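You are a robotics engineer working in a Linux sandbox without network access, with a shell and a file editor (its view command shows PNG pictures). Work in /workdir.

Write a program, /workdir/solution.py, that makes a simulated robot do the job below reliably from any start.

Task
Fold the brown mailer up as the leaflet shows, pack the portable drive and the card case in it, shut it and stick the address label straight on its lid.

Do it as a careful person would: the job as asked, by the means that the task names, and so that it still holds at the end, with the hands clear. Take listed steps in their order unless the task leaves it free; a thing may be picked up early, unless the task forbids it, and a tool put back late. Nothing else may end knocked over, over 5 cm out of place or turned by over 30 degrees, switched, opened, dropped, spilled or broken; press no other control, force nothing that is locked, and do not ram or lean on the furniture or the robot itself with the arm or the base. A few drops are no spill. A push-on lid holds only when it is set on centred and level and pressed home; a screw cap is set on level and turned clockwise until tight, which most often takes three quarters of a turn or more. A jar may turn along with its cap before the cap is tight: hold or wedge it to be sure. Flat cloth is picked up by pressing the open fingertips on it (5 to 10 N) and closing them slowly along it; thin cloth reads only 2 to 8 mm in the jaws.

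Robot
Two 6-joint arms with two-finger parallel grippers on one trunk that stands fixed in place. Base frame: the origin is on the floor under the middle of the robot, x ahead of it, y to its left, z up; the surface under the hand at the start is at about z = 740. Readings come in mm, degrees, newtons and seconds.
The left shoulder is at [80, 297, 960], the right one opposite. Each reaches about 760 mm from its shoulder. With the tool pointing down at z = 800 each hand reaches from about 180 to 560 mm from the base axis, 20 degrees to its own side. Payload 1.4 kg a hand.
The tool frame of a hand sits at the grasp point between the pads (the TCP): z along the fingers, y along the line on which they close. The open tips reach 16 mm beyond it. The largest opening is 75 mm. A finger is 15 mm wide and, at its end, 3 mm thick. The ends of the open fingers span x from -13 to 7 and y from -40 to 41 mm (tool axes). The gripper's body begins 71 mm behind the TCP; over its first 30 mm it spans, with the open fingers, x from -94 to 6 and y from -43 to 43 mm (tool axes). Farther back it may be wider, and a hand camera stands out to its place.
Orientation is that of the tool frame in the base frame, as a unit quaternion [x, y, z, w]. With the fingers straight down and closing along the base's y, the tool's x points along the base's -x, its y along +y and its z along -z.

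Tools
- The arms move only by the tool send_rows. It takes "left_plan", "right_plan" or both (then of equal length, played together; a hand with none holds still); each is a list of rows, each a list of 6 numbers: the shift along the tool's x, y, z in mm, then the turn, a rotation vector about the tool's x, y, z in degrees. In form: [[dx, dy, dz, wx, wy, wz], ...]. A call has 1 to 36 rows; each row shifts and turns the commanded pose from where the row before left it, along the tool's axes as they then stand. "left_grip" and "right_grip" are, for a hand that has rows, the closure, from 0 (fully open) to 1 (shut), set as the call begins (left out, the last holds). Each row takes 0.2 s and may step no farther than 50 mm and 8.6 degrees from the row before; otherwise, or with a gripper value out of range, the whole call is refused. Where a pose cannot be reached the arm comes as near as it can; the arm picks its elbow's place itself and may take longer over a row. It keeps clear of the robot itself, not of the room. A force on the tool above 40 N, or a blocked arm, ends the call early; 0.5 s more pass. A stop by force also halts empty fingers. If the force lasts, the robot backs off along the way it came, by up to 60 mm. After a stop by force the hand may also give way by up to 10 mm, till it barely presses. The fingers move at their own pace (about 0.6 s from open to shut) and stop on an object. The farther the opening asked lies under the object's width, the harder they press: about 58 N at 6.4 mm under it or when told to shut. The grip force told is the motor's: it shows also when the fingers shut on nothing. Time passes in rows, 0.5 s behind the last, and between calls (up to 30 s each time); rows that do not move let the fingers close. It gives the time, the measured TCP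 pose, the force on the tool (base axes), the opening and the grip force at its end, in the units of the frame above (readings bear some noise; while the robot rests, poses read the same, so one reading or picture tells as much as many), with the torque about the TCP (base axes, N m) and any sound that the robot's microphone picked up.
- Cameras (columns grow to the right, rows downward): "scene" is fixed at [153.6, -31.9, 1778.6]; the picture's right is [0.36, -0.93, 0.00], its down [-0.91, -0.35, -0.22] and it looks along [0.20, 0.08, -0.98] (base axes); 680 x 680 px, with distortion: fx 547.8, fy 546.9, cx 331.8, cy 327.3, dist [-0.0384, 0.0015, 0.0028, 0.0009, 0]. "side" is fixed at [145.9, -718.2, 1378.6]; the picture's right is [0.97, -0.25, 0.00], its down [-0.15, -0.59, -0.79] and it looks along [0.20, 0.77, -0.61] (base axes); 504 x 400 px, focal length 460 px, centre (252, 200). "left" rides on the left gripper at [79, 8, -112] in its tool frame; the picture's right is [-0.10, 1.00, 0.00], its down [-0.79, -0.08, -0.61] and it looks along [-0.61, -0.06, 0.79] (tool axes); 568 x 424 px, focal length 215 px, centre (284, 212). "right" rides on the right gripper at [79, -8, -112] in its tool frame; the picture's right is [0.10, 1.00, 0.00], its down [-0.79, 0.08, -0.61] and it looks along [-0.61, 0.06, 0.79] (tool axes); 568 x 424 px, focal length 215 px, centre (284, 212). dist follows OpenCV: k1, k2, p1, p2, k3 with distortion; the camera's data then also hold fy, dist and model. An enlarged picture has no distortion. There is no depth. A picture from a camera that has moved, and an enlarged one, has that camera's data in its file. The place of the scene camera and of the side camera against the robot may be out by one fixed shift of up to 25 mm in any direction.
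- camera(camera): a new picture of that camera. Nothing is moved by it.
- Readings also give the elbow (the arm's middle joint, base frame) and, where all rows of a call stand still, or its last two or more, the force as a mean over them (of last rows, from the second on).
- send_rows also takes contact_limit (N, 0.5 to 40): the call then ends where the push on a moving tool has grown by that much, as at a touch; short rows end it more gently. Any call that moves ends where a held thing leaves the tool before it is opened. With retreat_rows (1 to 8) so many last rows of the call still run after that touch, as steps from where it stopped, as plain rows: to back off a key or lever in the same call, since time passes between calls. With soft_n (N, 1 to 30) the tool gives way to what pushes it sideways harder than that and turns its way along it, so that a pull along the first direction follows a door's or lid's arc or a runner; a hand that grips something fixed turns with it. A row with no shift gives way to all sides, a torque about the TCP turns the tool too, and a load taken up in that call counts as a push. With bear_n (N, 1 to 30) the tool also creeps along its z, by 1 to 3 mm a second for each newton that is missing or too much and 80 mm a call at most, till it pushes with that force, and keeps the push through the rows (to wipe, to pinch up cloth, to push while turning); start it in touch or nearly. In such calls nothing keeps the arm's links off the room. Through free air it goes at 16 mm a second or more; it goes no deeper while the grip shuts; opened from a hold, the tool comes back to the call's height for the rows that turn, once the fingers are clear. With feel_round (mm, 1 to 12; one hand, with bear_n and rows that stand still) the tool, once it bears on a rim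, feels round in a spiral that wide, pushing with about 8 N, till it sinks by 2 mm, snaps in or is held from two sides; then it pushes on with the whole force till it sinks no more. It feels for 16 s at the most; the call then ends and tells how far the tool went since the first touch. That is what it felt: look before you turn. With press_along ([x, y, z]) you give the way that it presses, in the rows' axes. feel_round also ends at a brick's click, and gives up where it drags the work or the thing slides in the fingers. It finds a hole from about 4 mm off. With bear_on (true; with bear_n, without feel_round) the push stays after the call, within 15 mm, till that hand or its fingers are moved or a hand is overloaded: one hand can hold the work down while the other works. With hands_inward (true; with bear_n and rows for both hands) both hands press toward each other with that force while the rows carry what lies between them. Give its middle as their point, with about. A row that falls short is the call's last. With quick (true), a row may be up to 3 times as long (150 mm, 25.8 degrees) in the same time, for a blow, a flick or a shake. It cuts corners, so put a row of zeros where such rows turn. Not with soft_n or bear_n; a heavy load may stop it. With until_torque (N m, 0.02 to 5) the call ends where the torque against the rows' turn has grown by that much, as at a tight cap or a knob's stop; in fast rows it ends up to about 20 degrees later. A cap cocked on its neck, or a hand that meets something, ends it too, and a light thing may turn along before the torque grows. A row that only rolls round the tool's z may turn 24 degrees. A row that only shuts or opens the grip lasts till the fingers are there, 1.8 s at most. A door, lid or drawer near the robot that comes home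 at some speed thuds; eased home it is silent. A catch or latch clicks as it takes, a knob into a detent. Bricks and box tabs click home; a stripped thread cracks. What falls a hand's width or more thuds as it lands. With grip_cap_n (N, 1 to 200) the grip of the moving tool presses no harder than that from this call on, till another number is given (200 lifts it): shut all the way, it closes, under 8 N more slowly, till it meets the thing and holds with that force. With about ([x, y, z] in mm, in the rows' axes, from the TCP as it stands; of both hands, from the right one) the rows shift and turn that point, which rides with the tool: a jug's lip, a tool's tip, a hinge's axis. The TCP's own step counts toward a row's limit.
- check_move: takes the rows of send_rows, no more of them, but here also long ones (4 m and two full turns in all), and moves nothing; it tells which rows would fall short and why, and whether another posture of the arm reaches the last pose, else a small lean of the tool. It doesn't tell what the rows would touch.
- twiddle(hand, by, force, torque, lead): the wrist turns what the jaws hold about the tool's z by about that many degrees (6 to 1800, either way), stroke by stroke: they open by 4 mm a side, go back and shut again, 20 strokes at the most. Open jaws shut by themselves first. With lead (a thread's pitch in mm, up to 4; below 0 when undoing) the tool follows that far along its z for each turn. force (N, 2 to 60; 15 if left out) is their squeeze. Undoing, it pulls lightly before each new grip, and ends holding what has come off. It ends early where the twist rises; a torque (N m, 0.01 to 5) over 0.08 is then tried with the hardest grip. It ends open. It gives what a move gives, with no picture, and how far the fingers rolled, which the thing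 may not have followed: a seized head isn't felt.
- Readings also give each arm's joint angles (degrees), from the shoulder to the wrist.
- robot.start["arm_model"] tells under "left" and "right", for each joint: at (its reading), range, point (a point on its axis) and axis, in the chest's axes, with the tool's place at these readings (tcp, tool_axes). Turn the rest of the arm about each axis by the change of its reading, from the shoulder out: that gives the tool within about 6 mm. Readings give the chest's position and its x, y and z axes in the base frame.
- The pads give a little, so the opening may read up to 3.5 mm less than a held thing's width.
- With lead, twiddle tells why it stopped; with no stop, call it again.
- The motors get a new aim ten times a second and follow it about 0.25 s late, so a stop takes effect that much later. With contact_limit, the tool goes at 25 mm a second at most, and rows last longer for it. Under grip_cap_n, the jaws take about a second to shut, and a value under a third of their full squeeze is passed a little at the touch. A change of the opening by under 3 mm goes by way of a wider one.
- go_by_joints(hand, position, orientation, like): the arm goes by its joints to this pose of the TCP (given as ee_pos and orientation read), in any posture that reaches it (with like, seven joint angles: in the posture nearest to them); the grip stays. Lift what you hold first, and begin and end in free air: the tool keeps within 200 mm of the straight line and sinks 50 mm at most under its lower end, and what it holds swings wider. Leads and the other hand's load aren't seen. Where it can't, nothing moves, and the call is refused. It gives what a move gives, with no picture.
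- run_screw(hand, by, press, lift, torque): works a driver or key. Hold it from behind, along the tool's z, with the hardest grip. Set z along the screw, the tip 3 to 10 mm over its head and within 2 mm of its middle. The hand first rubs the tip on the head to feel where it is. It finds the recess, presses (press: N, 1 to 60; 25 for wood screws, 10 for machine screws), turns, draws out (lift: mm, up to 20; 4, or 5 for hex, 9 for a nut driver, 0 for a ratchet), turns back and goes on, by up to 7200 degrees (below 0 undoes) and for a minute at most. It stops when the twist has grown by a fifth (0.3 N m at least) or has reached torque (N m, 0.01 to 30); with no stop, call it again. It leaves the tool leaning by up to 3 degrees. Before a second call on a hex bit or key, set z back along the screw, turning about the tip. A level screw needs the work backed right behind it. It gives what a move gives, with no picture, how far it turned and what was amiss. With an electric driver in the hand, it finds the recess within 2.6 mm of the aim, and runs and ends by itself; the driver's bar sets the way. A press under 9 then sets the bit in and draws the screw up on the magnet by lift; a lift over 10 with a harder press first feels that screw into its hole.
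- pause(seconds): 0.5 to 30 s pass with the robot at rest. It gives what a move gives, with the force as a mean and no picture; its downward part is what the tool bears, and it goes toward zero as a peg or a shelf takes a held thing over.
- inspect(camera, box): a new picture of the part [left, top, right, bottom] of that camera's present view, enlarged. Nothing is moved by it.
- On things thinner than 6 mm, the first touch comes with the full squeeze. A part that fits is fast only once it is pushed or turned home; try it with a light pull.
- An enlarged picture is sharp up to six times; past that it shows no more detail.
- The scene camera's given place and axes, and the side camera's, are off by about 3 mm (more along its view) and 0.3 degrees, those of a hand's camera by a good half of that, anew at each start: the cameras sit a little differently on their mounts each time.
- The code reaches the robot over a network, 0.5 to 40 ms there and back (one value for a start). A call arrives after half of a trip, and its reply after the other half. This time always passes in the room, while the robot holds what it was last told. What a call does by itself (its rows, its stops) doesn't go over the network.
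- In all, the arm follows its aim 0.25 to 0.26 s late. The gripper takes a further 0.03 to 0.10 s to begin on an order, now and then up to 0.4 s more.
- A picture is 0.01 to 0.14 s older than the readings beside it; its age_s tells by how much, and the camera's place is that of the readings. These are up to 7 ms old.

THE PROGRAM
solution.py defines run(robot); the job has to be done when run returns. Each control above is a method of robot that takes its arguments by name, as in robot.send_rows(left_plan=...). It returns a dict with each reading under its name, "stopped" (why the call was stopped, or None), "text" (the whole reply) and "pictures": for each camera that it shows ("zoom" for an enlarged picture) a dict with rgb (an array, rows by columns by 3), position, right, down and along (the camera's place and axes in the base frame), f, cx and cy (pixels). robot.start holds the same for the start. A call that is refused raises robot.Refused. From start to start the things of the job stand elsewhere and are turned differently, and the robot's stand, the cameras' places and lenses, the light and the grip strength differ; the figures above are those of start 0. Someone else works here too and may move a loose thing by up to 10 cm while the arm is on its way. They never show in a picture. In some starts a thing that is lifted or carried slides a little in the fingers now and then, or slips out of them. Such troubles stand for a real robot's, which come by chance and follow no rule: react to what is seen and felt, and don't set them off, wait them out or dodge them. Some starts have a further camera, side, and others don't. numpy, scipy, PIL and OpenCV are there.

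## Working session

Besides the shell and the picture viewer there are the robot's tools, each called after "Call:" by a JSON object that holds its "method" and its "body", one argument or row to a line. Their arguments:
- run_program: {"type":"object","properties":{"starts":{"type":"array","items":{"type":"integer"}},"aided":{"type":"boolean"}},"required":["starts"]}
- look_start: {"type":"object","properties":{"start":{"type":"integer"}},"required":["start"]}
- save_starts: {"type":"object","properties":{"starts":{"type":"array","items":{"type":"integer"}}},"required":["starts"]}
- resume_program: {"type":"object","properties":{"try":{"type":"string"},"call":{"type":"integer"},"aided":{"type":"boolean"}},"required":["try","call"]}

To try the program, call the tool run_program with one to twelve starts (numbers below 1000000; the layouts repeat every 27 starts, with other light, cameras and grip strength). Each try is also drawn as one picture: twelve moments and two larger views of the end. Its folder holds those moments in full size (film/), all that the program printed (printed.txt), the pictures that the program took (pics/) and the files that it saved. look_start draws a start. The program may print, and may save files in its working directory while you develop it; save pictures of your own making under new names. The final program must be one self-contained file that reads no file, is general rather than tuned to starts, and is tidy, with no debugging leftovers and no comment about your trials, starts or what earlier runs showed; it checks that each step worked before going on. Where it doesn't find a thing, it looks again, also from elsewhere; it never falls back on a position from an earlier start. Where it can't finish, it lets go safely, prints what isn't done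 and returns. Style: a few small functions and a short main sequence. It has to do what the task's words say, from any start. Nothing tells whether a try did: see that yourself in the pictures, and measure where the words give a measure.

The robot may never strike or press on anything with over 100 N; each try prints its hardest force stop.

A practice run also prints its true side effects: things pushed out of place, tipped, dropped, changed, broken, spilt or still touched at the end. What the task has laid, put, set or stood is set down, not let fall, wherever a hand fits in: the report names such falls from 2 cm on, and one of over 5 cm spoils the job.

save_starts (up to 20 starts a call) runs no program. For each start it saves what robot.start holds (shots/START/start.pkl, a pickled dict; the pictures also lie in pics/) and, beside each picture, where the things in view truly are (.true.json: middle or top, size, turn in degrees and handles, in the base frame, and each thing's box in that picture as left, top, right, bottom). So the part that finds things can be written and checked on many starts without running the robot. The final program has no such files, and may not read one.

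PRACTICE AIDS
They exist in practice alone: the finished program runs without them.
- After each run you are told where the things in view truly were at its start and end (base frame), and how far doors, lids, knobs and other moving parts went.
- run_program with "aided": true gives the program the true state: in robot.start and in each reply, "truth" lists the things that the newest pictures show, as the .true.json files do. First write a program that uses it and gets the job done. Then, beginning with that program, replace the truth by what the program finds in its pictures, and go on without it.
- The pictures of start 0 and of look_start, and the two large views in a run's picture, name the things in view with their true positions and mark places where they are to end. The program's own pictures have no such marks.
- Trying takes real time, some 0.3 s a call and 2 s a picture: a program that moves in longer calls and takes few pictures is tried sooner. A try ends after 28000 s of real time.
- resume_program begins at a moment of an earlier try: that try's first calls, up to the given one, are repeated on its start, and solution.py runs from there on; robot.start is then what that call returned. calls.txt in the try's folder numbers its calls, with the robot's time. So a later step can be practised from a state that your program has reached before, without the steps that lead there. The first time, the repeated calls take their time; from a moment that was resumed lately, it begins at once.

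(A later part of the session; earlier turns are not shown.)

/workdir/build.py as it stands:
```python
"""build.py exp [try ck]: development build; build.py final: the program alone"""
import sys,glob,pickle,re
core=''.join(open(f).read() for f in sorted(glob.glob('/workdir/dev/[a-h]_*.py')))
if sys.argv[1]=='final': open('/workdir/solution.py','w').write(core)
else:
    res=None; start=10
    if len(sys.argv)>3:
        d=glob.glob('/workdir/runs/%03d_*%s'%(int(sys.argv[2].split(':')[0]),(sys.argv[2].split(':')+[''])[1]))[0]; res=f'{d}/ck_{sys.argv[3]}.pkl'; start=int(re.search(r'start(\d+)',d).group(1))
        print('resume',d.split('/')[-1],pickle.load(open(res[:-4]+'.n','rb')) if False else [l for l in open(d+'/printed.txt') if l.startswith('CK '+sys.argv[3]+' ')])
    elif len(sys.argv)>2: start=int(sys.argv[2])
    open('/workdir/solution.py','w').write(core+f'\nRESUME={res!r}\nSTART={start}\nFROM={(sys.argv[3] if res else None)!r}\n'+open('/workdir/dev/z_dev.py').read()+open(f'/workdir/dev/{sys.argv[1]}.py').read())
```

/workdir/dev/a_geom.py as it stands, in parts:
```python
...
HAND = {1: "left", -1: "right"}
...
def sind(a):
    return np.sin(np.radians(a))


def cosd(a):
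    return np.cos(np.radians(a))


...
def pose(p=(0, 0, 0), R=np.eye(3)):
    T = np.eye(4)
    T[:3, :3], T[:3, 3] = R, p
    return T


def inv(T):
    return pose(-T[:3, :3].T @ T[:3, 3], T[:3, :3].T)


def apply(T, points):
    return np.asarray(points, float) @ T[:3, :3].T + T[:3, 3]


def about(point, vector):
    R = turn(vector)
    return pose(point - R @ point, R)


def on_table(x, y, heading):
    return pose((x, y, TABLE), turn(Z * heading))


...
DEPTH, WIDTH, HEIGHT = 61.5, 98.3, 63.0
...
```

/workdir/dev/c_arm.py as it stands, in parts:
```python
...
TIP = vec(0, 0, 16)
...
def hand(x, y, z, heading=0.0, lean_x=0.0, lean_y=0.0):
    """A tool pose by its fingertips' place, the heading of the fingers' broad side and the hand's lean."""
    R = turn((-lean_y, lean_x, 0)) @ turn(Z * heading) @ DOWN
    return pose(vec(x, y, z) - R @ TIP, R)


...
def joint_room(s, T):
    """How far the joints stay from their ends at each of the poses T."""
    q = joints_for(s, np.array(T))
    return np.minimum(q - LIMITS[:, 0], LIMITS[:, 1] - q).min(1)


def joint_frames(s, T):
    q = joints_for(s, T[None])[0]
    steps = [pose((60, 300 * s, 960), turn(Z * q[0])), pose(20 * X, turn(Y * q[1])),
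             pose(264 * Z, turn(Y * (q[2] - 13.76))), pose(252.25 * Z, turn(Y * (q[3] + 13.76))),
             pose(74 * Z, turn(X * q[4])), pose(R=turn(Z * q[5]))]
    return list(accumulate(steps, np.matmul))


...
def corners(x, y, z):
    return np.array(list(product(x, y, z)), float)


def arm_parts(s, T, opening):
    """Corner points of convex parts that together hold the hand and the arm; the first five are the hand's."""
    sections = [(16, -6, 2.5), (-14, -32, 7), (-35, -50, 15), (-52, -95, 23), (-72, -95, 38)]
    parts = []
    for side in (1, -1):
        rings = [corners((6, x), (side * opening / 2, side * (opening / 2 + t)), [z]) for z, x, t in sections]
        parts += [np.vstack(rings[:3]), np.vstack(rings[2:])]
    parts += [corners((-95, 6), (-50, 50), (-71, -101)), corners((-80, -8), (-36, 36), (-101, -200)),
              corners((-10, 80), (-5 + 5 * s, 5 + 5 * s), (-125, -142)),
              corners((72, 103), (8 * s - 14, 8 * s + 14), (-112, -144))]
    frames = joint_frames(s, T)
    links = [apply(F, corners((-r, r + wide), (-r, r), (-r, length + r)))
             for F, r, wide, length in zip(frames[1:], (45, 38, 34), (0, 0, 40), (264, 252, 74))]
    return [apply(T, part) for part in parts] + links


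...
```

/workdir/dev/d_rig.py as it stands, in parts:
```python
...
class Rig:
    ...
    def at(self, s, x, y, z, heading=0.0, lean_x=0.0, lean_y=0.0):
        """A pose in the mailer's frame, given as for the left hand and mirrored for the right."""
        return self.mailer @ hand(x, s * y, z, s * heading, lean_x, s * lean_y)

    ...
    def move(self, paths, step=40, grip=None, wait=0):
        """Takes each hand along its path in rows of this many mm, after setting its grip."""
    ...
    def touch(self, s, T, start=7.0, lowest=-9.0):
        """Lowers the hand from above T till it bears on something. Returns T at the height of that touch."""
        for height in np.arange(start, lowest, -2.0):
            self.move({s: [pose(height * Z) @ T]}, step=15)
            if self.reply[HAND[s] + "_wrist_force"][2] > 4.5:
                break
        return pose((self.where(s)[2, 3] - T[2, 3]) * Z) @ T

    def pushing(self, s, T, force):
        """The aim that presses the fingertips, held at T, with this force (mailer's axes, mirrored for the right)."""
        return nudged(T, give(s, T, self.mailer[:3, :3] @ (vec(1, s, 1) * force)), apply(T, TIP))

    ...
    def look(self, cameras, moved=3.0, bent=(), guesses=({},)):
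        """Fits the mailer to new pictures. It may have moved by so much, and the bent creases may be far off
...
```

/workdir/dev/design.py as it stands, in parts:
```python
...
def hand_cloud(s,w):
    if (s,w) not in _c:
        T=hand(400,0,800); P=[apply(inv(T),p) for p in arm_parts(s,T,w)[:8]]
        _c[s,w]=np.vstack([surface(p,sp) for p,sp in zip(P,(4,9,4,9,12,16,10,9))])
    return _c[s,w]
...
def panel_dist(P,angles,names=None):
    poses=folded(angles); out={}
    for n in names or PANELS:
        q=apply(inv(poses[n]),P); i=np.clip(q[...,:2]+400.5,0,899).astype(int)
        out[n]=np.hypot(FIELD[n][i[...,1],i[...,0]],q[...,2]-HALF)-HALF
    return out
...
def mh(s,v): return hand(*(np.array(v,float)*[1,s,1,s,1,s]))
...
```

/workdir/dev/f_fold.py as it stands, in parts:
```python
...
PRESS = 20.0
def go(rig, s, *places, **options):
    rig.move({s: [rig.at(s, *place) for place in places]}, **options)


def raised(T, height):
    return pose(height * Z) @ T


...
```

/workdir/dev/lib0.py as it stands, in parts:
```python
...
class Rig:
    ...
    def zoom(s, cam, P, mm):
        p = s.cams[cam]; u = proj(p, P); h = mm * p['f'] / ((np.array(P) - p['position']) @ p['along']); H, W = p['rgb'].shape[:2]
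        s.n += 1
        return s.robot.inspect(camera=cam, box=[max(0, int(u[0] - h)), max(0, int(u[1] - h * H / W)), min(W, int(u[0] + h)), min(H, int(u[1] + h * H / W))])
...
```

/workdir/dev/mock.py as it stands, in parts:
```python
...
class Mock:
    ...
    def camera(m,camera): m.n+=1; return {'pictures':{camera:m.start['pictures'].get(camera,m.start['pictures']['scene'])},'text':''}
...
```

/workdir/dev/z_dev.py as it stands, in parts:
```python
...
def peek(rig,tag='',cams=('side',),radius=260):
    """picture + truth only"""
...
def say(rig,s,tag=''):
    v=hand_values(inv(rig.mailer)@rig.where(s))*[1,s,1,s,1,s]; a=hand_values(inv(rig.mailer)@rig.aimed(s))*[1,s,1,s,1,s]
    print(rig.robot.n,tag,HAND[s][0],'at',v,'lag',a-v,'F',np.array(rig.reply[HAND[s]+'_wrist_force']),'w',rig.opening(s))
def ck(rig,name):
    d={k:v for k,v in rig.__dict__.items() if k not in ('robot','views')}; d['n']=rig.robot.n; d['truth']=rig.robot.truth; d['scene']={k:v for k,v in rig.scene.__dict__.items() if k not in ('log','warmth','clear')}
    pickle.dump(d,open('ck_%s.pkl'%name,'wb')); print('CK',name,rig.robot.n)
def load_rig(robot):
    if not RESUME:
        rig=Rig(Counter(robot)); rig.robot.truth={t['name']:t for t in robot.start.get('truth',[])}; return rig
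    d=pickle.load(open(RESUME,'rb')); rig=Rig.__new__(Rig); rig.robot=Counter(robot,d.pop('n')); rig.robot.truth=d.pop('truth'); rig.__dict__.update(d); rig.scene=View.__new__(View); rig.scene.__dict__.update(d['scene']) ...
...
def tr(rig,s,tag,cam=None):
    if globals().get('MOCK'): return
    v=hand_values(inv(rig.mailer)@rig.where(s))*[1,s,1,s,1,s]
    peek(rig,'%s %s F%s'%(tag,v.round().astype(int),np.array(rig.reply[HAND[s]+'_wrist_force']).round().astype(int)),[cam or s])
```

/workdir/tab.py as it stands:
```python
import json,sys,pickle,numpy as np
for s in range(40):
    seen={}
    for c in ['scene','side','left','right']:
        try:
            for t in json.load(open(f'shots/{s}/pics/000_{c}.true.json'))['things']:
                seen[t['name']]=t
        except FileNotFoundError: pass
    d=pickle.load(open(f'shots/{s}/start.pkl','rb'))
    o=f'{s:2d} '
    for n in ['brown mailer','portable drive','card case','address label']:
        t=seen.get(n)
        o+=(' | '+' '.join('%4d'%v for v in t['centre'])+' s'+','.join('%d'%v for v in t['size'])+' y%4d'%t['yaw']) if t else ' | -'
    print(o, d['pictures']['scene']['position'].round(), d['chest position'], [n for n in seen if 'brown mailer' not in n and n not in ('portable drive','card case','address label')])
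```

View /workdir/start0/pics/000_scene.png

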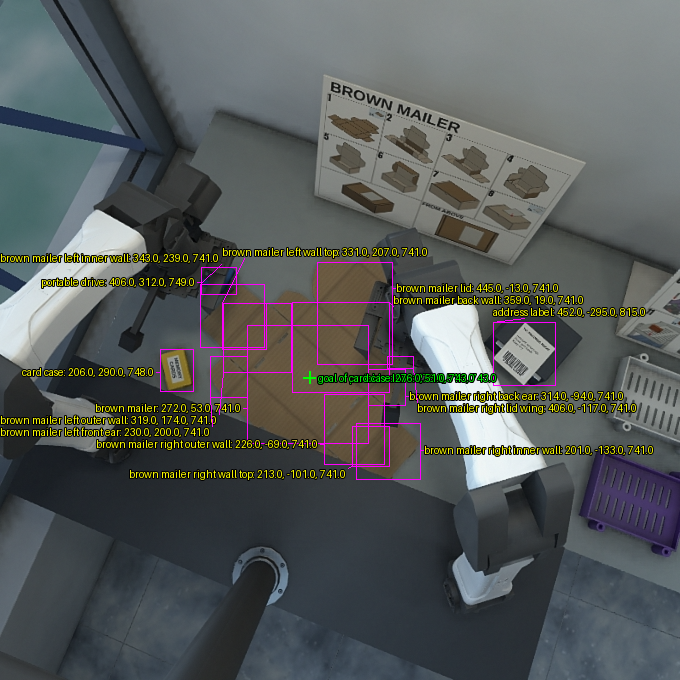

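```bash
cd /workdir && ls runs/032_start10 runs/032_start10/film; cat runs/032_start10/printed.txt; cat dev/mock.py dev/design.py v.py; python3 tab.py
```

```text
runs/032_start10:
calls.txt
ck_back1.pkl
film
film.png
o080_1.jpg
o080_scene.jpg
pics
printed.txt
r070_1.jpg
r072_1.jpg
r074_1.jpg
r076_1.jpg
r080_1.jpg
r080_scene.jpg
r091_1.jpg
r093_1.jpg
r095_1.jpg
r097_1.jpg
r099_1.jpg
solution.py

runs/032_start10/film:
00_65s.png
01_71s.png
02_76s.png
03_76s.png
04_82s.png
05_88s.png
06_95s.png
07_102s.png
08_108s.png
09_108s.png
10_115s.png
11_119s.png
61 rub 0 l at [ -0.8 151.2   2.9   0.    0.3   9.5] lag [ 1.8  3.9 -4.8 -0.4 -0.8 -0.9] F [-1.2 -0.1  8.2] w 30.1
62 rub -3 l at [ -1.7 148.6   3.5  -0.1   0.4  10. ] lag [ 4.  -3.2 -3.5  0.3 -0.9  0.9] F [1.7 2.3 8.3] w 30.2
63 rub -6 l at [ -1.5 147.4   3.7   0.2   0.3  10.3] lag [  5.  -11.8  -1.9   0.8  -1.1   2.8] F [0.  4.3 8.3] w 30.3
64 rub -9 l at [ -1.4 145.3   3.7   1.    0.1  10.5] lag [  6.2 -19.4  -0.    0.7  -1.1   4.8] F [2.6 6.1 8.7] w 30.3
65 rub -12 l at [ -1.4 143.8   3.6   1.2   0.2  10.7] lag [  7.4 -27.6   1.9   1.1  -1.4   6.9] F [-1.3 11.3 10.1] w 30.6
70 85 [ 73  82 133   0   3  45] F[6 3 0]  box [398.1 -43.5  -0.1] true 407 -44 741 -3 t0 back=-0/89 lid=-1/7 wL=20/29
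72 70 [105  82 129   0  -2  49] F[-4  2  1]  box [398.1 -43.5  -0.1] true 407 -44 741 -3 t0 back=89/76 lid=7/5 wL=29/29
74 55 [136  80 115   0  -2  49] F[ 4 -1 -1]  box [398.1 -43.5  -0.1] true 407 -44 741 -3 t0 back=76/63 lid=5/4 wL=29/33
76 45 [153  79 101   0  -2  50] F[-4  1  0]  box [398.1 -43.5  -0.1] true 407 -44 741 -3 t0 back=63/57 lid=4/3 wL=33/33
80 look[1, 'scene'] q0.89 box [405.9 -42.8  -3. ] true 407 -44 742 -3 t0 back=38/36 wL=29/28
CK back1 80
91 drag 0 [ -1 152  -1   0   0  10] F[ 2  0 18]  box [405.9 -42.8  -3. ] true 407 -44 741 -3 t0 back=38/36 wL=29/?
93 drag 20 [  0 156   0   0   0  13] F[ 1 -6 14]  box [405.9 -42.8  -3. ] true 408 -43 741 -3 t0 back=36/36 wL=29/?
95 drag 40 [  1 176   0   0   0  14] F[ 1 -6 11]  box [405.9 -42.8  -3. ] true 410 -23 741 -3 t0 back=36/34 wL=29/?
97 drag 20 [ -1 172  -1   0   0  10] F[ 0  2 17]  box [405.9 -42.8  -3. ] true 410 -23 741 -3 t0 back=34/34 wL=29/?
99 drag 0 [ -1 169  -1  -1   0   6] F[ 1  5 21]  box [405.9 -42.8  -3. ] true 410 -23 741 -3 t0 back=34/34 wL=29/?
"""kinematic dry run of solution.py: catches python errors, joint limits and near misses"""
import sys,pickle,numpy as np,os,copy
src=open('/workdir/solution.py').read(); G={}; os.makedirs('/tmp/mock',exist_ok=True); os.chdir('/tmp/mock'); exec(compile(src,'solution.py','exec'),G); globals().update({k:v for k,v in G.items() if not k.startswith('__')})
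exec(open('/workdir/dev/util.py').read())
class Mock:
    class Refused(Exception): pass
    def __init__(m):
        m.start=pickle.load(open(f'/workdir/shots/{START}/start.pkl','rb')); m.start['truth']=list(shot_truth(START)[1].values())
        m.r=dict(pickle.load(open(RESUME,'rb'))['reply'] if RESUME else m.start); m.r['text']=''; m.r.pop('pictures',None); m.t=0
        m.T={s:pose(m.r[h+'_ee_pos'],Rotation.from_quat(m.r[h+'_orientation']).as_matrix()) for s,h in HAND.items()}; m.n=0
    def out(m):
        for s,h in HAND.items(): m.r[h+'_ee_pos']=m.T[s][:3,3].tolist(); m.r[h+'_orientation']=Rotation.from_matrix(m.T[s][:3,:3]).as_quat().tolist()
        return dict(m.r)
    def send_rows(m,**k):
        from scipy.spatial import cKDTree
        n=max(len(v) for a,v in k.items() if a.endswith('plan')); assert n<=36; m.t+=n*.2+.5; m.n+=1; worst={}
        for i in range(n):
            for s,h in HAND.items():
                if h+'_grip' in k: m.r[h+'_grip_width']=75*(1-k[h+'_grip'])
                if h+'_plan' in k:
                    r=np.array(k[h+'_plan'][i]); assert np.linalg.norm(r[:3])<=50 and np.linalg.norm(r[3:])<=8.6,r
                    m.T[s]=m.T[s]@pose(r[:3],turn(r[3:]))
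            C={s:cloud(s,m.T[s],m.r[HAND[s]+'_grip_width']) for s in HAND}
            d={'hands':cKDTree(C[1]).query(C[-1],distance_upper_bound=60)[0].min()}
            for s in HAND:
                P=C[s][:NH[s]]; d['slab'+HAND[s][0]]=np.linalg.norm(np.maximum(np.c_[P[:,0]-150,abs(P[:,1])-400,P[:,2]-897],0),axis=1).min(); d['room'+HAND[s][0]]=joint_room(s,[m.T[s]])[0]*2
                far=np.linalg.norm(P-m.T[s][:3,3],axis=1)>60; d['table'+HAND[s][0]]=P[far,2].min()-740
            for a,v in d.items(): worst[a]=min(worst.get(a,1e9),v)
        bad={a:round(v) for a,v in worst.items() if v<14}
        if bad: print('  NEAR',sys._getframe(3).f_code.co_name,sys._getframe(3).f_lineno,bad)
        return m.out()
    def camera(m,camera): m.n+=1; return {'pictures':{camera:m.start['pictures'].get(camera,m.start['pictures']['scene'])},'text':''}
    def inspect(m,camera,box): m.n+=1; return {'pictures':{'zoom':m.start['pictures']['scene']},'text':''}
    def pause(m,seconds): m.t+=seconds; return m.out()
d=open('/workdir/dev/design.py').read(); exec(d[d.index('from scipy.spatial import ConvexHull'):d.index('FIELD={}')]); NH={}
def cloud(s,T,w):
    P=apply(T,hand_cloud(s,int(round(w/15))*15)[::4]); NH[s]=len(P); F=joint_frames(s,T)
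    return np.vstack([P]+[apply(F[i],[(x,y,z) for z in np.arange(0,L,25) for x in (-r,r) for y in (-r,r)]) for i,L,r in ((2,252,34),(3,100,32))])
def fake_look(rig,cameras,*a,guesses=({},),**k): rig.angles.update(guesses[0]); rig.views=[]; return 1.0
G['Rig'].touch=lambda rig,s,T,*a,**k:(rig.move({s:[T]}),T)[1]; G['Rig'].look=fake_look; G['peek']=lambda *a,**k:None; G['say']=lambda *a,**k:None; G['MOCK']=True
m=Mock(); G['run'](m); print('mock ok: %.0f s, %d calls'%(m.t,m.n))
import glob
for f in sorted(glob.glob('/workdir/dev/[a-h]_*.py'))+['/workdir/dev/util.py']: exec(open(f).read())
from scipy.spatial import ConvexHull
def surface(part,sp):
    H=ConvexHull(part+np.random.default_rng(0).normal(0,1e-3,part.shape)); out=[]
    for a,b,c in part[H.simplices]:
        n=int(max(np.linalg.norm(a-b),np.linalg.norm(a-c),np.linalg.norm(b-c))/sp)+1
        out+=[a+(b-a)*i/n+(c-a)*j/n for i in range(n+1) for j in range(n+1-i)]
    out=np.array(out); _,k=np.unique((out/sp).round(),axis=0,return_index=True); return out[k]
_c={}
def hand_cloud(s,w):
    if (s,w) not in _c:
        T=hand(400,0,800); P=[apply(inv(T),p) for p in arm_parts(s,T,w)[:8]]
        _c[s,w]=np.vstack([surface(p,sp) for p,sp in zip(P,(4,9,4,9,12,16,10,9))])
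    return _c[s,w]
def link_cloud(s,T): return np.vstack([surface(p,30) for p in arm_parts(s,T,0)[9:]])
FIELD={}
for n,p in PANELS.items():
    m=np.ones((900,900),np.uint8); cv2.fillPoly(m,[(p[3][:,:2]+400).round().astype(np.int32)],0); FIELD[n]=cv2.distanceTransform(m,cv2.DIST_L2,5)
def panel_dist(P,angles,names=None):
    poses=folded(angles); out={}
    for n in names or PANELS:
        q=apply(inv(poses[n]),P); i=np.clip(q[...,:2]+400.5,0,899).astype(int)
        out[n]=np.hypot(FIELD[n][i[...,1],i[...,0]],q[...,2]-HALF)-HALF
    return out
def clearance(s,T,B,angles,w=0,tip=20):
    """clearances of the hand (tool pose T, world) apart from its last `tip` mm"""
    C=hand_cloud(s,w); C=C[C[:,2]<16-tip]; P=apply(T,C); Q=apply(inv(B),P)
    d={k:v.min() for k,v in panel_dist(Q,angles).items()}; d['table']=Q[:,2].min()
    d['slab']=np.linalg.norm(np.maximum(P-[150,400,897],0),axis=1).min()
    return d
def render(B,angles,hands,eye,look,f=700,size=(480,400),extra=()):
    z=unit(vec(*look)-eye); x=unit(np.cross(z,Z)); R=np.stack([x,np.cross(z,x),z],1); Ci=inv(B@pose(eye,R))
    W,H=size; im=np.full((H,W,3),235,np.uint8); zb=np.full((H,W),1e9); tris=[]
    poses=folded(angles)
    for n,p in PANELS.items(): tris.append((apply(B@poses[n],p[3]),(60,130,190)))
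    parts=[(p,(90,90,90) if s>0 else (130,90,70)) for s,T,w in hands for p in arm_parts(s,T,w)]+[(p,(60,60,200)) for p in extra]
    for p,col in parts:
        for t in p[ConvexHull(p+np.random.default_rng(0).normal(0,1e-3,p.shape)).simplices]: tris.append((t,col))
    yy,xx=np.mgrid[:H,:W]; ray=np.stack([(xx-W/2)/f,(yy-H/2)/f,xx*0+1],-1)
    for t,col in tris:
        q=apply(Ci,t)
        if q[:,2].min()<30: continue
        n=unit(np.cross(q,np.roll(q,-1,0)).sum(0)); px=(q[:,:2]/q[:,2:]*f+[W/2,H/2]).astype(np.int32)
        m=np.zeros((H,W),np.uint8); cv2.fillPoly(m,[px],1)
        if len(t)>3: cv2.polylines(m,[px],True,2)
        k=m>0; d=(n@q[0])/(ray[k]@n+1e-9); d=np.clip(d,q[:,2].min(),q[:,2].max()); ok=d<zb[k]; idx=tuple(a[ok] for a in np.nonzero(k))
        zb[idx]=d[ok]; im[idx]=np.clip(np.array(col)*(0.6+0.7*abs(n@unit(vec(.3,.6,.7))))*np.where(m[idx]==2,0.4,1)[:,None],0,255)
    return im
def search(s,B,way,w=0,tip=20,alist=range(-150,91,15),leanmax=60,want=12,prefer=None,other=None,ignore=()):
    """way: list of (tip xyz, angles); Viterbi over orientations"""
    O=np.array([(a,lx,ly) for a in alist for lx in range(-60,61,10) for ly in range(-60,61,10) if np.hypot(lx,ly)<=leanmax],float)
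    R=np.array([hand(0,0,0,s*a,lx,s*ly) for a,lx,ly in O]); C=hand_cloud(s,w); C=C[C[:,2]<16-tip][::3]; costs=[]
    for k,(p,ang) in enumerate(way):
        T=R.copy(); T[:,:3,3]+=vec(*p)*[1,s,1]; room=joint_room(s,B@T); ok=room>3
        Q=C@T[ok,:3,:3].transpose(0,2,1)+T[ok,None,:3,3]
        d=np.min([v.min(1) for n,v in panel_dist(Q,ang).items() if n not in ignore]+[Q[...,2].min(1)],0)
        P=apply(B,Q); d=np.minimum(d,np.linalg.norm(np.maximum(P-[150,400,897],0),axis=2).min(1)-10)
        if other is not None:
            from scipy.spatial import cKDTree
            d=np.minimum(d,cKDTree(other).query(P[:,::3],distance_upper_bound=40)[0].min(1)-10)
        c=np.full(len(O),1e4); c[ok]=np.maximum(want-d,0)**2*2+np.maximum(15-room[ok],0)**2*.5+np.hypot(O[ok,1],O[ok,2])*.05+(d<0)*200
        if prefer: c+=prefer(k,O)
        costs.append(c)
    D=((O[:,None]-O[None])**2).sum(2)*0.01; tot=costs[0]; back=[]
    for c in costs[1:]: M=tot[None]+D; back.append(M.argmin(1)); tot=c+M.min(1)
    i=[tot.argmin()]
    for b in back[::-1]: i.append(b[i[-1]])
    res=[np.r_[p,O[j]] for (p,_),j in zip(way,i[::-1])]
    show(s,B,res,[a for _,a in way],w,tip); return res
def mh(s,v): return hand(*(np.array(v,float)*[1,s,1,s,1,s]))
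def nm(k): return k if isinstance(k,str) else ''.join(w[0] for w in k[0].split())+('L' if k[1]>0 else 'R')
def show(s,B,vals,angs,w=0,tip=20):
    for v,ang in zip(vals,angs):
        T=B@mh(s,v); d=clearance(s,T,B,ang,w,tip); k=sorted(d,key=d.get)[:3]
        print(np.round(v).astype(int),'room %.0f'%joint_room(s,[T])[0],joints_for(s,T[None])[0].round().astype(int),' '.join('%s %.0f'%(nm(n),d[n]) for n in k))
"""v.py run pattern cols scale: montage of a run's saved pictures"""
import sys,glob,cv2,numpy as np
d=sorted(glob.glob('/workdir/runs/%03d_*%s'%(int(sys.argv[1].split(':')[0]),(sys.argv[1].split(':')+[''])[1])))[0]
fs=sum([sorted(glob.glob(d+'/'+p+'.jpg')) for p in sys.argv[2].split(',')],[]); cols=int(sys.argv[3]); W=int(sys.argv[4]); ims=[]
for f in fs:
    i=cv2.imread(f); i=cv2.resize(i,None,fx=W/i.shape[1],fy=W/i.shape[1],interpolation=cv2.INTER_AREA); cv2.putText(i,f.split('/')[-1][:-4],(3,14),0,0.45,(0,255,255),1); ims.append(i)
rows=[ims[k:k+cols] for k in range(0,len(ims),cols)]
M=np.vstack([np.hstack([np.pad(i,((0,max(j.shape[0] for j in r)-i.shape[0]),(0,0),(0,0))) for i in r]+[np.zeros((max(j.shape[0] for j in r),W*(cols-len(r)),3),np.uint8)]) for r in rows])
cv2.imwrite('/workdir/m.png',M)
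 0  |  272   53  741 s196,123,3 y-111 |  406  312  749 s92,54,18 y -96 |  206  290  748 s72,46,17 y-143 |  452 -295  815 s70,90,0 y-113 [ 154.  -32. 1779.] [-0.1, 0.0, 960.1] []
 1  |  344  -11  741 s196,123,3 y-120 |  437  258  749 s92,54,18 y 163 |  556  289  748 s72,46,17 y 151 |  480 -385  815 s70,90,0 y -72 [ 261.  221. 1791.] [-0.0, -0.2, 959.9] []
 2  |  403    4  741 s196,123,3 y-114 |  400  346  749 s92,54,18 y -39 |  639  327  748 s72,46,17 y -47 |  447 -313  815 s70,90,0 y -59 [ 146. -244. 1774.] [0.2, -0.1, 959.8] ['purple receipt tray', 'yellow tab', 'label feeder', 'white receipt tray', 'green tab']
 3  |  403 -113  741 s196,123,3 y-104 |  542  182  749 s92,54,18 y 175 |  433  234  748 s72,46,17 y   1 |  520 -426  815 s70,90,0 y-100 [ 206. -130. 1788.] [0.1, -0.0, 960.0] []
 4  |  378  -70  741 s196,123,3 y -84 |  368  294  749 s92,54,18 y-139 |  547  204  748 s72,46,17 y -45 |  530 -338  815 s70,90,0 y -78 [ 518.   28. 1759.] [0.0, -0.1, 959.9] []
 5  |  281 -129  741 s196,123,3 y -89 |  320  276  749 s92,54,18 y -84 |  411   79  748 s72,46,17 y  82 |  379 -441  815 s70,90,0 y -84 [-126. -245. 2052.] [0.0, 0.1, 960.1] []
 6  |  291  -68  741 s196,123,3 y -83 |  287  225  749 s92,54,18 y  56 |  484  177  748 s72,46,17 y -31 |  428 -402  815 s70,90,0 y -70 [ 229.  -93. 1772.] [-0.1, 0.1, 960.1] []
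 7  |  273  -30  741 s196,123,3 y -56 |  301  253  749 s92,54,18 y -35 |  461  330  748 s72,46,17 y -52 |  419 -412  815 s70,90,0 y-104 [ 365.   49. 1824.] [-0.2, -0.1, 960.1] []
 8  |  425 -101  741 s196,123,3 y-115 |  513  216  749 s92,54,18 y-132 |  627  162  748 s72,46,17 y -90 |  444 -459  815 s70,90,0 y -61 [ 301.  139. 1823.] [-0.1, 0.1, 960.0] []
 9  |  392  158  741 s196,123,3 y-116 |  354  428  749 s92,54,18 y-162 |  674  297  748 s72,46,17 y -25 |  420 -326  815 s70,90,0 y -66 [ -12. -166. 2105.] [0.1, 0.1, 960.0] []
10  |  397  -44  741 s196,123,3 y -90 |  362  283  749 s92,54,18 y -15 |  584  210  748 s72,46,17 y 147 |  527 -394  815 s70,90,0 y -88 [ 245.  -80. 1800.] [0.2, -0.2, 960.0] []
11  |  416  -71  741 s196,123,3 y -68 |  424  233  749 s92,54,18 y  61 |  323  293  748 s72,46,17 y  60 |  595 -437  815 s70,90,0 y -61 [  46. -115. 1766.] [0.2, 0.1, 960.1] []
12  |  381 -165  741 s196,123,3 y -65 |  399  198  749 s92,54,18 y -52 |  540  107  748 s72,46,17 y-118 |  569 -391  815 s70,90,0 y -92 [ 276.  -82. 1735.] [-0.1, 0.1, 959.9] []
13  |  353 -158  741 s196,123,3 y -96 |  575  100  749 s92,54,18 y -40 |  331  190  748 s72,46,17 y  18 |  415 -452  815 s70,90,0 y-112 [ 131. -276. 1750.] [0.1, -0.1, 960.1] []
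14  |  462  -17  741 s196,123,3 y -87 |  465  260  749 s92,54,18 y  18 |  666  205  748 s72,46,17 y -58 |  607 -422  815 s70,90,0 y-118 [  97. -251. 2066.] [-0.1, 0.1, 960.0] []
15  |  368  -25  741 s196,123,3 y -89 |  479  281  749 s92,54,18 y  64 |  354  359  748 s72,46,17 y 172 |  379 -401  815 s70,90,0 y -73 [ 164.   36. 1814.] [-0.1, -0.0, 959.9] []
16  |  317   56  741 s196,123,3 y -92 |  606  262  749 s92,54,18 y -62 |  496  349  748 s72,46,17 y-157 |  505 -278  815 s70,90,0 y-106 [ 282.  -90. 1759.] [0.0, -0.2, 959.9] []
17  |  377 -102  741 s196,123,3 y -80 |  297  257  749 s92,54,18 y  34 |  523  148  748 s72,46,17 y  61 |  476 -432  815 s70,90,0 y -92 [ 190. -198. 1786.] [-0.1, -0.1, 959.7] []
18  |  282 -119  741 s196,123,3 y -95 |  401  221  749 s92,54,18 y 125 |  289  329  748 s72,46,17 y 128 |  491 -303  815 s70,90,0 y-124 [ 214.  283. 1740.] [0.0, -0.2, 960.1] []
19  |  341  -99  741 s196,123,3 y -79 |  513  307  749 s92,54,18 y  43 |  434  203  748 s72,46,17 y  22 |  488 -336  815 s70,90,0 y -98 [  48.   19. 1707.] [-0.0, -0.0, 960.2] ['label feeder']
20  |  412  -22  741 s196,123,3 y -77 |  405  276  749 s92,54,18 y  18 |  615  345  748 s72,46,17 y -71 |  522 -383  815 s70,90,0 y -91 [ 373.   14. 1807.] [0.2, 0.0, 959.9] []
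21  |  403   48  741 s196,123,3 y-124 |  409  285  749 s92,54,18 y-118 |  567  292  748 s72,46,17 y  13 |  542 -365  815 s70,90,0 y -58 [ 503. -114. 1776.] [-0.0, -0.1, 960.0] []
22  |  321 -113  741 s196,123,3 y -64 |  279  159  749 s92,54,18 y 173 |  492  266  748 s72,46,17 y 137 |  415 -512  815 s70,90,0 y -77 [ 211. -228. 1833.] [0.0, 0.1, 960.1] []
23  |  363 -161  741 s196,123,3 y -87 |  282  264  749 s92,54,18 y  84 |  442  268  748 s72,46,17 y-168 |  477 -413  815 s70,90,0 y -85 [ 217.  -94. 1807.] [0.1, -0.1, 960.0] []
24  |  224 -161  741 s196,123,3 y -90 |  224  128  749 s92,54,18 y-130 |  488  110  748 s72,46,17 y 178 |  342 -538  815 s70,90,0 y -62 [ 372. -842. 1530.] [0.1, -0.0, 960.0] []
25  |  283 -102  741 s196,123,3 y -69 |  305  259  749 s92,54,18 y-114 |  430  191  748 s72,46,17 y -58 |  393 -465  815 s70,90,0 y-115 [  74. -227. 1758.] [0.2, 0.1, 960.1] []
26  |  270  -78  741 s196,123,3 y-103 |  247  194  749 s92,54,18 y-140 |  506  100  748 s72,46,17 y -31 |  460 -423  815 s70,90,0 y -70 [ 174. -163. 1782.] [-0.1, -0.1, 959.9] []
27  |  272   53  741 s196,123,3 y-111 |  406  312  749 s92,54,18 y -96 |  206  290  748 s72,46,17 y-143 |  452 -295  815 s70,90,0 y-113 [  58. -136. 2109.] [0.0, 0.1, 960.3] []
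28  |  344  -11  741 s196,123,3 y-120 |  437  258  749 s92,54,18 y 163 |  556  289  748 s72,46,17 y 151 |  480 -385  815 s70,90,0 y -72 [ 125.   17. 2125.] [0.0, -0.1, 960.0] []
29  |  403    4  741 s196,123,3 y-114 |  400  346  749 s92,54,18 y -39 |  639  327  748 s72,46,17 y -47 |  447 -313  815 s70,90,0 y -59 [  28.   34. 2076.] [0.1, 0.2, 960.0] []
30  |  403 -113  741 s196,123,3 y-104 |  542  182  749 s92,54,18 y 175 |  433  234  748 s72,46,17 y   1 |  520 -426  815 s70,90,0 y-100 [ 329.  -76. 1773.] [0.0, 0.0, 960.0] []
31  |  378  -70  741 s196,123,3 y -84 |  368  294  749 s92,54,18 y-139 |  547  204  748 s72,46,17 y -45 |  530 -338  815 s70,90,0 y -78 [ 222. -114. 1744.] [0.2, 0.1, 959.9] []
32  |  281 -129  741 s196,123,3 y -89 |  320  276  749 s92,54,18 y -84 |  411   79  748 s72,46,17 y  82 |  379 -441  815 s70,90,0 y -84 [ 208.  -74. 1793.] [-0.1, -0.1, 960.0] []
33  |  291  -68  741 s196,123,3 y -83 |  287  225  749 s92,54,18 y  56 |  484  177  748 s72,46,17 y -31 |  428 -402  815 s70,90,0 y -70 [ 184.  -44. 1764.] [-0.1, 0.0, 960.0] []
34  |  273  -30  741 s196,123,3 y -56 |  301  253  749 s92,54,18 y -35 |  461  330  748 s72,46,17 y -52 |  419 -412  815 s70,90,0 y-104 [ 151. -118. 1815.] [0.1, 0.1, 959.9] []
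35  |  425 -101  741 s196,123,3 y-115 |  513  216  749 s92,54,18 y-132 |  627  162  748 s72,46,17 y -90 |  444 -459  815 s70,90,0 y -61 [ 264.   11. 1831.] [-0.2, 0.0, 959.9] []
36  |  392  158  741 s196,123,3 y-116 |  354  428  749 s92,54,18 y-162 |  674  297  748 s72,46,17 y -25 |  420 -326  815 s70,90,0 y -66 [  46.  328. 2110.] [-0.0, -0.0, 960.2] []
37  |  397  -44  741 s196,123,3 y -90 |  362  283  749 s92,54,18 y -15 |  584  210  748 s72,46,17 y 147 |  527 -394  815 s70,90,0 y -88 [ 154. -118. 1772.] [0.1, -0.1, 960.1] []
38  |  416  -71  741 s196,123,3 y -68 |  424  233  749 s92,54,18 y  61 |  323  293  748 s72,46,17 y  60 |  595 -437  815 s70,90,0 y -61 [  40.  -62. 1764.] [-0.2, -0.0, 960.0] []
39  |  381 -165  741 s196,123,3 y -65 |  399  198  749 s92,54,18 y -52 |  540  107  748 s72,46,17 y-118 |  569 -391  815 s70,90,0 y -92 [ 184. -214. 1702.] [-0.0, 0.0, 960.1] []
```

```bash
cd /workdir && ls *.png runs/ | head -80; ls runs/003*/pics runs/004*/pics | head -40
```

```text
m.png
m2.png

runs/:
003_start0
004_start2
005_start10
006_start10
007_start10
008_start10
009_start10
010_start10
011_start10
012_start10
013_start14
014_start10
015_start10
016_start10
016_start15
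016_start4
017_start10
017_start15
018_start10
019_start10
020_start10
021_start10
022_start10
023_start10
024_start10
025_start10
026_start10
027_start10
028_start10
029_start10
030_start10
031_start10
032_start10
runs/003_start0/pics:
000_left.json
000_left.png
000_right.json
000_right.png
000_scene.json
000_scene.png
000_side.json
000_side.png
003_zoom.json
003_zoom.png
004_zoom.json
004_zoom.png
005_zoom.json
005_zoom.png
006_zoom.json
006_zoom.png
007_zoom.json
007_zoom.png
008_zoom.json
008_zoom.png
009_zoom.json
009_zoom.png
010_scene.json
010_scene.png

runs/004_start2/pics:
000_left.json
000_left.png
000_right.json
000_right.png
000_scene.json
000_scene.png
000_side.json
000_side.png
003_zoom.json
003_zoom.png
004_zoom.json
004_zoom.png
005_zoom.json
```

View /workdir/runs/032_start10/film.png

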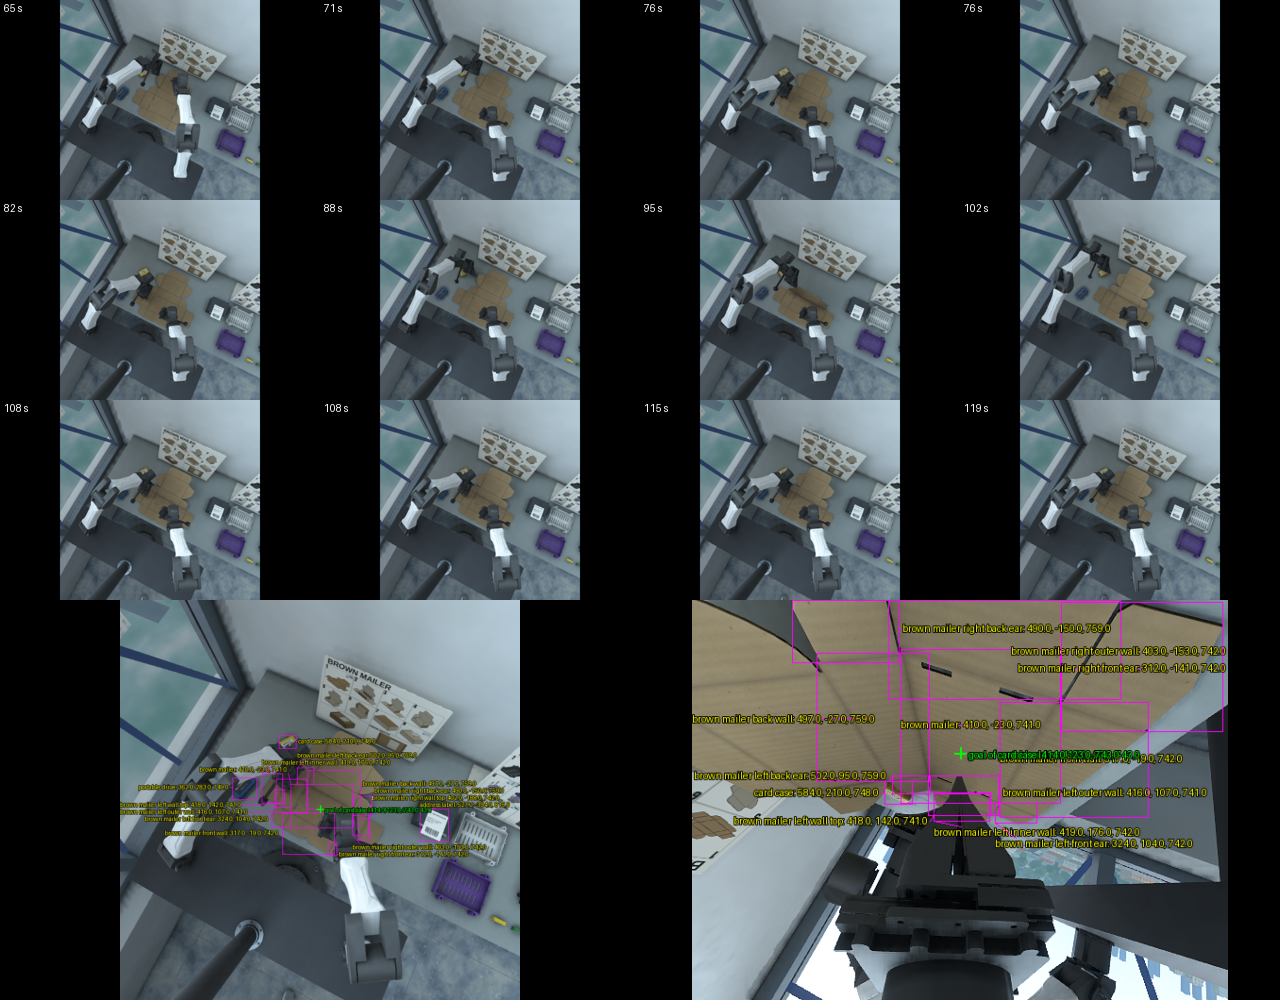

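```bash
cd /workdir && python3 -c "
import cv2,glob,numpy as np
fs=sorted(glob.glob('runs/003_start0/pics/*zoom.png'))
ims=[cv2.resize(cv2.imread(f),(400,400)) for f in fs]
for i,f in zip(ims,fs): cv2.putText(i,f[-12:],(3,14),0,.5,(0,255,255),1)
ims+= [np.zeros((400,400,3),np.uint8)]*(8-len(ims))
cv2.imwrite('m.png',np.vstack([np.hstack(ims[:4]),np.hstack(ims[4:8])]))
"
```

```text
(no output)
```

View /workdir/m.png

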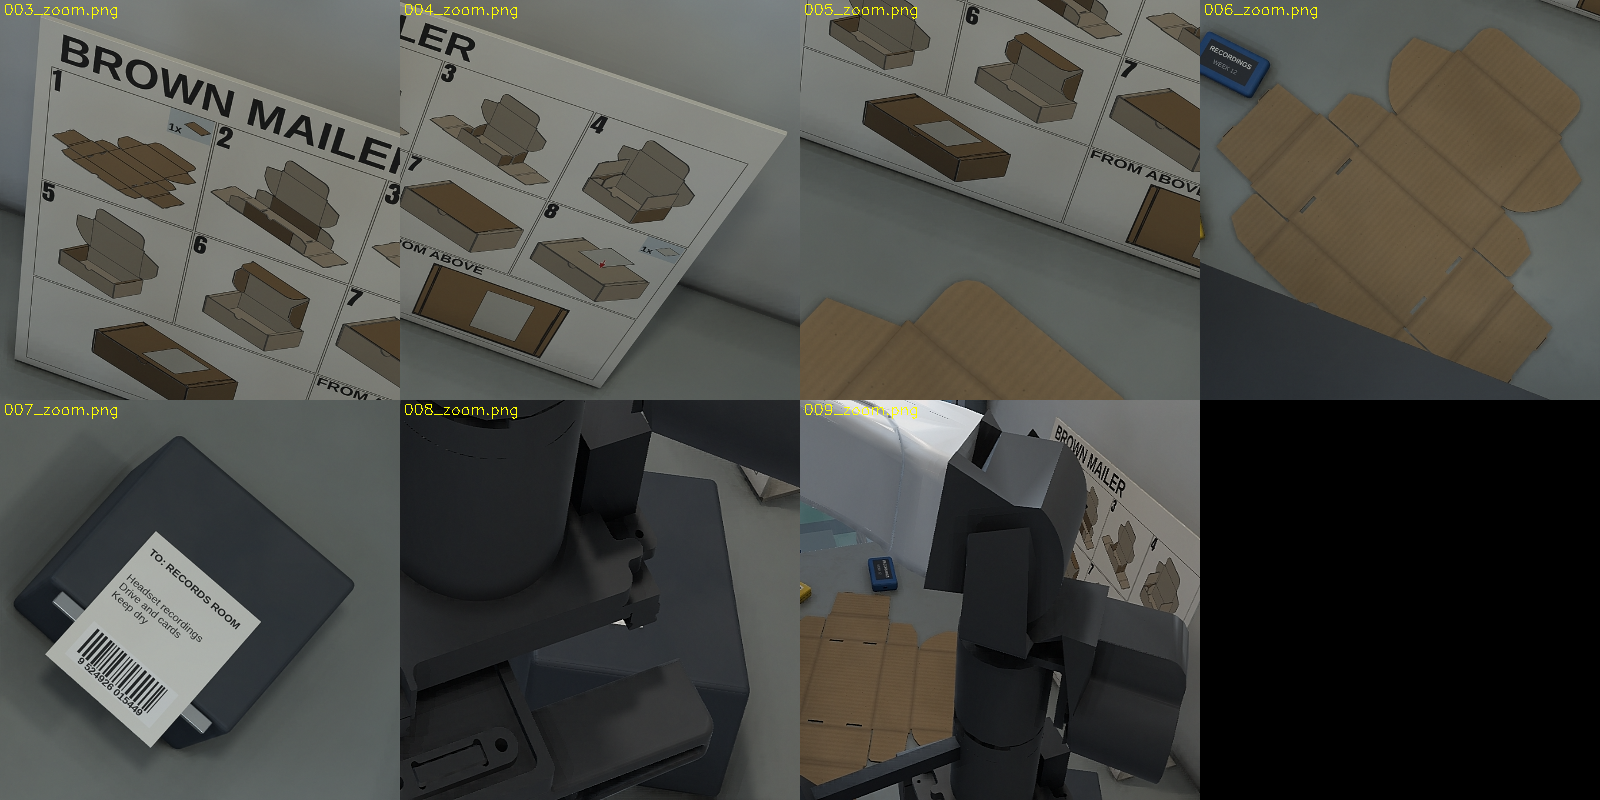

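```bash
cd /workdir && cat > t.py <<'E'
exec(open('dev/design.py').read())
s=-1; res=[]
A=[{'back':t,'lid':7} for t in range(80,171,5)]
for x0 in (290,400,450):
  B=on_table(x0,0,0); res=[]
  for (u,v) in ((-50,80),(-30,85),(0,85)):
    for a in range(-150,91,30):
      for lx in range(-40,21,10):
        for ly in range(10,61,10):
            if np.hypot(lx,ly)>55: continue
            T=B@mh(s,(u,v,3,a,lx,ly))
            if joint_room(s,[T])[0]<8: continue
            C=hand_cloud(s,0)[::3]; P=apply(T,C); Q=apply(inv(B),P)
            if Q[C[:,2]<-20,2].min()<12 or np.linalg.norm(np.maximum(P-[150,400,897],0),axis=1).min()<20: continue
            best=0
            for ang in A:
                d=min(x.min() for x in panel_dist(Q,ang,['back','lid','flap',('wing',s),('back ear',s)]).values())
                if d<6: break
                best=ang['back']
            res.append((best,u,v,a,lx,ly,round(joint_room(s,[T])[0])))
  res.sort(reverse=True); print(x0,res[:10]); print('  lean<=40',[r for r in res if np.hypot(r[4],r[5])<=42][:6])
E
time python3 t.py
```

```text
290 [(110, -50, 80, 60, 0, 30, 23), (110, -50, 80, -120, 10, 40, 24), (105, 0, 85, 60, -20, 30, 16), (105, 0, 85, -120, -10, 50, 13), (105, -30, 85, -90, -10, 40, 15), (105, -30, 85, -90, -10, 30, 22), (105, -30, 85, -90, -10, 20, 30), (105, -30, 85, -90, -10, 10, 38), (105, -50, 80, 60, 0, 20, 25), (105, -50, 80, -90, 0, 40, 20)]
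  lean<=40 [(110, -50, 80, 60, 0, 30, 23), (110, -50, 80, -120, 10, 40, 24), (105, 0, 85, 60, -20, 30, 16), (105, -30, 85, -90, -10, 40, 15), (105, -30, 85, -90, -10, 30, 22), (105, -30, 85, -90, -10, 20, 30)]
400 [(140, -50, 80, -150, -30, 40, 11), (130, -30, 85, -120, -40, 30, 20), (130, -30, 85, -120, -40, 20, 26), (130, -30, 85, -120, -40, 10, 33), (130, -30, 85, -150, -30, 40, 8), (130, -30, 85, -150, -30, 30, 9), (130, -50, 80, 60, -40, 30, 17), (130, -50, 80, 60, -40, 20, 18), (130, -50, 80, -90, -40, 20, 26), (130, -50, 80, -90, -40, 10, 34)]
  lean<=40 [(130, -30, 85, -120, -40, 10, 33), (130, -50, 80, -90, -40, 10, 34), (130, -50, 80, -120, -30, 20, 28), (125, -30, 85, -90, -40, 10, 36), (125, -30, 85, -120, -30, 20, 30), (125, -30, 85, -150, -30, 20, 10)]
450 [(135, -50, 80, -120, -40, 30, 26), (135, -50, 80, -120, -40, 20, 31), (135, -50, 80, -120, -40, 10, 38), (130, -30, 85, -120, -40, 30, 29), (130, -30, 85, -120, -40, 20, 34), (130, -30, 85, -120, -40, 10, 36), (130, -50, 80, 60, -40, 30, 27), (130, -50, 80, 60, -40, 20, 28), (130, -50, 80, -90, -40, 20, 34), (130, -50, 80, -90, -40, 10, 41)]
  lean<=40 [(135, -50, 80, -120, -40, 10, 38), (130, -30, 85, -120, -40, 10, 36), (130, -50, 80, -90, -40, 10, 41), (130, -50, 80, -120, -30, 20, 36), (130, -50, 80, -150, -30, 10, 9), (125, -30, 85, -90, -40, 10, 44)]
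real	0m2.835s
user	0m2.840s
sys	0m0.100s
```

```bash
cd /workdir && cat > dev/x3.py <<'E'
def run(robot):
    rig=load_rig(robot); s=1
    go(rig,-s,(0,190,90,-90,0,30),(0,190,25,-90,0,30),grip=0)
    pin=rig.touch(-s,rig.at(-s,0,200,3,-90,0,30)); rig.move({-s:[rig.pushing(-s,pin,-PRESS*Z)]},step=12); say(rig,-s,'pin')
    def P(t,r,v,lx,ly,f=0): return rig.pushing(s,rig.at(s,DEPTH+r*cosd(t),v,r*sind(t)+4*(t<1),0,lx,ly),(-2*sind(t),-f,2*cosd(t)*(t>1)))
    rig.move({s:[P(27,130,170,-8,48),P(27,130,80,-8,48)]},grip=1)
    for w in ((45,130,78,-3,48),(70,130,75,3,45),(90,130,72,8,42),(110,130,72,8,40),(130,130,72,8,35),(150,130,72,5,30),(165,130,72,0,25),(172,130,72,0,25)):
        rig.move({s:[P(*w)]},step=10); tr(rig,s,str(w[0]))
    peek(rig,'down',['sidez'])
    rig.move({s:[P(*w) for w in ((150,130,72,5,30),(130,130,72,8,35),(110,130,72,8,40),(90,130,72,8,42),(68,130,75,3,45),(62,130,180,3,45))]},step=15); tr(rig,s,'back')
    rig.move({-s:[pin,raised(pin,70)]})
    rig.look([s,-s,'scene'],bent=['back','lid',('wing',s)],guesses=({'back':82},)); ck(rig,'back2')
    peek(rig,'up',['sidez'])
E
python3 build.py x3 32 back1 && python3 dev/mock.py
```

```text
resume 032_start10 ['CK back1 80\n']Traceback (most recent call last):
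  File "/workdir/dev/mock.py", line 41, in <module>
    m=Mock(); G['run'](m); print('mock ok: %.0f s, %d calls'%(m.t,m.n))
              ~~~~~~~~^^^
  File "solution.py", line 659, in run
    rig.move({s:[P(27,130,170,-8,48),P(27,130,80,-8,48)]},grip=1)
    ~~~~~~~~^^^^^^^^^^^^^^^^^^^^^^^^^^^^^^^^^^^^^^^^^^^^^^^^^^^^^
  File "solution.py", line 447, in move
    raise Stuck(f"a pose lies beyond the {HAND[s]} arm's reach")
Stuck: a pose lies beyond the left arm's reach
```

```bash
cd /workdir && python3 - <<'E'
import re
p='dev/c_arm.py'; t=open(p).read()
a=t.index('def arm_parts'); 
t=t[:a]+'''def hand_parts(s, opening):
    """Corner points, in the tool frame, of convex parts that together hold the hand; the last two are its camera."""
    sections = [(16, -6, 2.5), (-14, -32, 7), (-35, -50, 15), (-52, -95, 23), (-72, -95, 38)]
    parts = []
    for side in (1, -1):
        rings = [corners((6, x), (side * opening / 2, side * (opening / 2 + t)), [z]) for z, x, t in sections]
        parts += [np.vstack(rings[:3]), np.vstack(rings[2:])]
    return parts + [corners((-95, 6), (-50, 50), (-71, -101)), corners((-80, -8), (-36, 36), (-101, -200)),
                    corners((-10, 80), (-5 + 5 * s, 5 + 5 * s), (-125, -142)),
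                    corners((72, 103), (8 * s - 14, 8 * s + 14), (-112, -144))]


def arm_parts(s, T, opening):
    links = [apply(F, corners((-r, r + wide), (-r, r), (-r, length + r)))
             for F, r, wide, length in zip(joint_frames(s, T)[1:], (45, 38, 34), (0, 0, 40), (264, 252, 74))]
    return [apply(T, part) for part in hand_parts(s, opening)] + links


CHEST = corners((-100, 150), (-400, 400), (860, 897))
SKIN = {s: np.vstack([(a + b) / 2 for part in hand_parts(s, 0)[4:] for a, b in product(part, part)]) for s in HAND}


def room(s, poses):
    """The least of the joints' room (degrees) and a third of the hand's distance from the chest, at each pose."""
    poses = np.array(poses)
    skin = SKIN[s] @ poses[:, :3, :3].transpose(0, 2, 1) + poses[:, None, :3, 3]
    outside = np.maximum(skin - CHEST.max(0), CHEST.min(0) - skin).max(2).min(1)
    return np.minimum(joint_room(s, poses), outside / 3)


def within_reach(s, T, wanted=6.0):
    """T, leant forward or back about the fingertips by as little as the arm needs."""
    leans = np.array(sorted(range(-30, 31, 2), key=abs))
    poses = [about(apply(T, TIP), Y * lean) @ T for lean in leans]
    return poses[np.argmax(np.minimum(room(s, poses), wanted))]
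'''
open(p,'w').write(t)
p='dev/d_rig.py'; t=open(p).read()
t=t.replace("return self.mailer @ hand(x, s * y, z, s * heading, lean_x, s * lean_y)","return within_reach(s, self.mailer @ hand(x, s * y, z, s * heading, lean_x, s * lean_y))")
open(p,'w').write(t)
E
python3 build.py x3 32 back1 && python3 dev/mock.py
```

```text
resume 032_start10 ['CK back1 80\n']
CK back2 94
mock ok: 23 s, 14 calls
```

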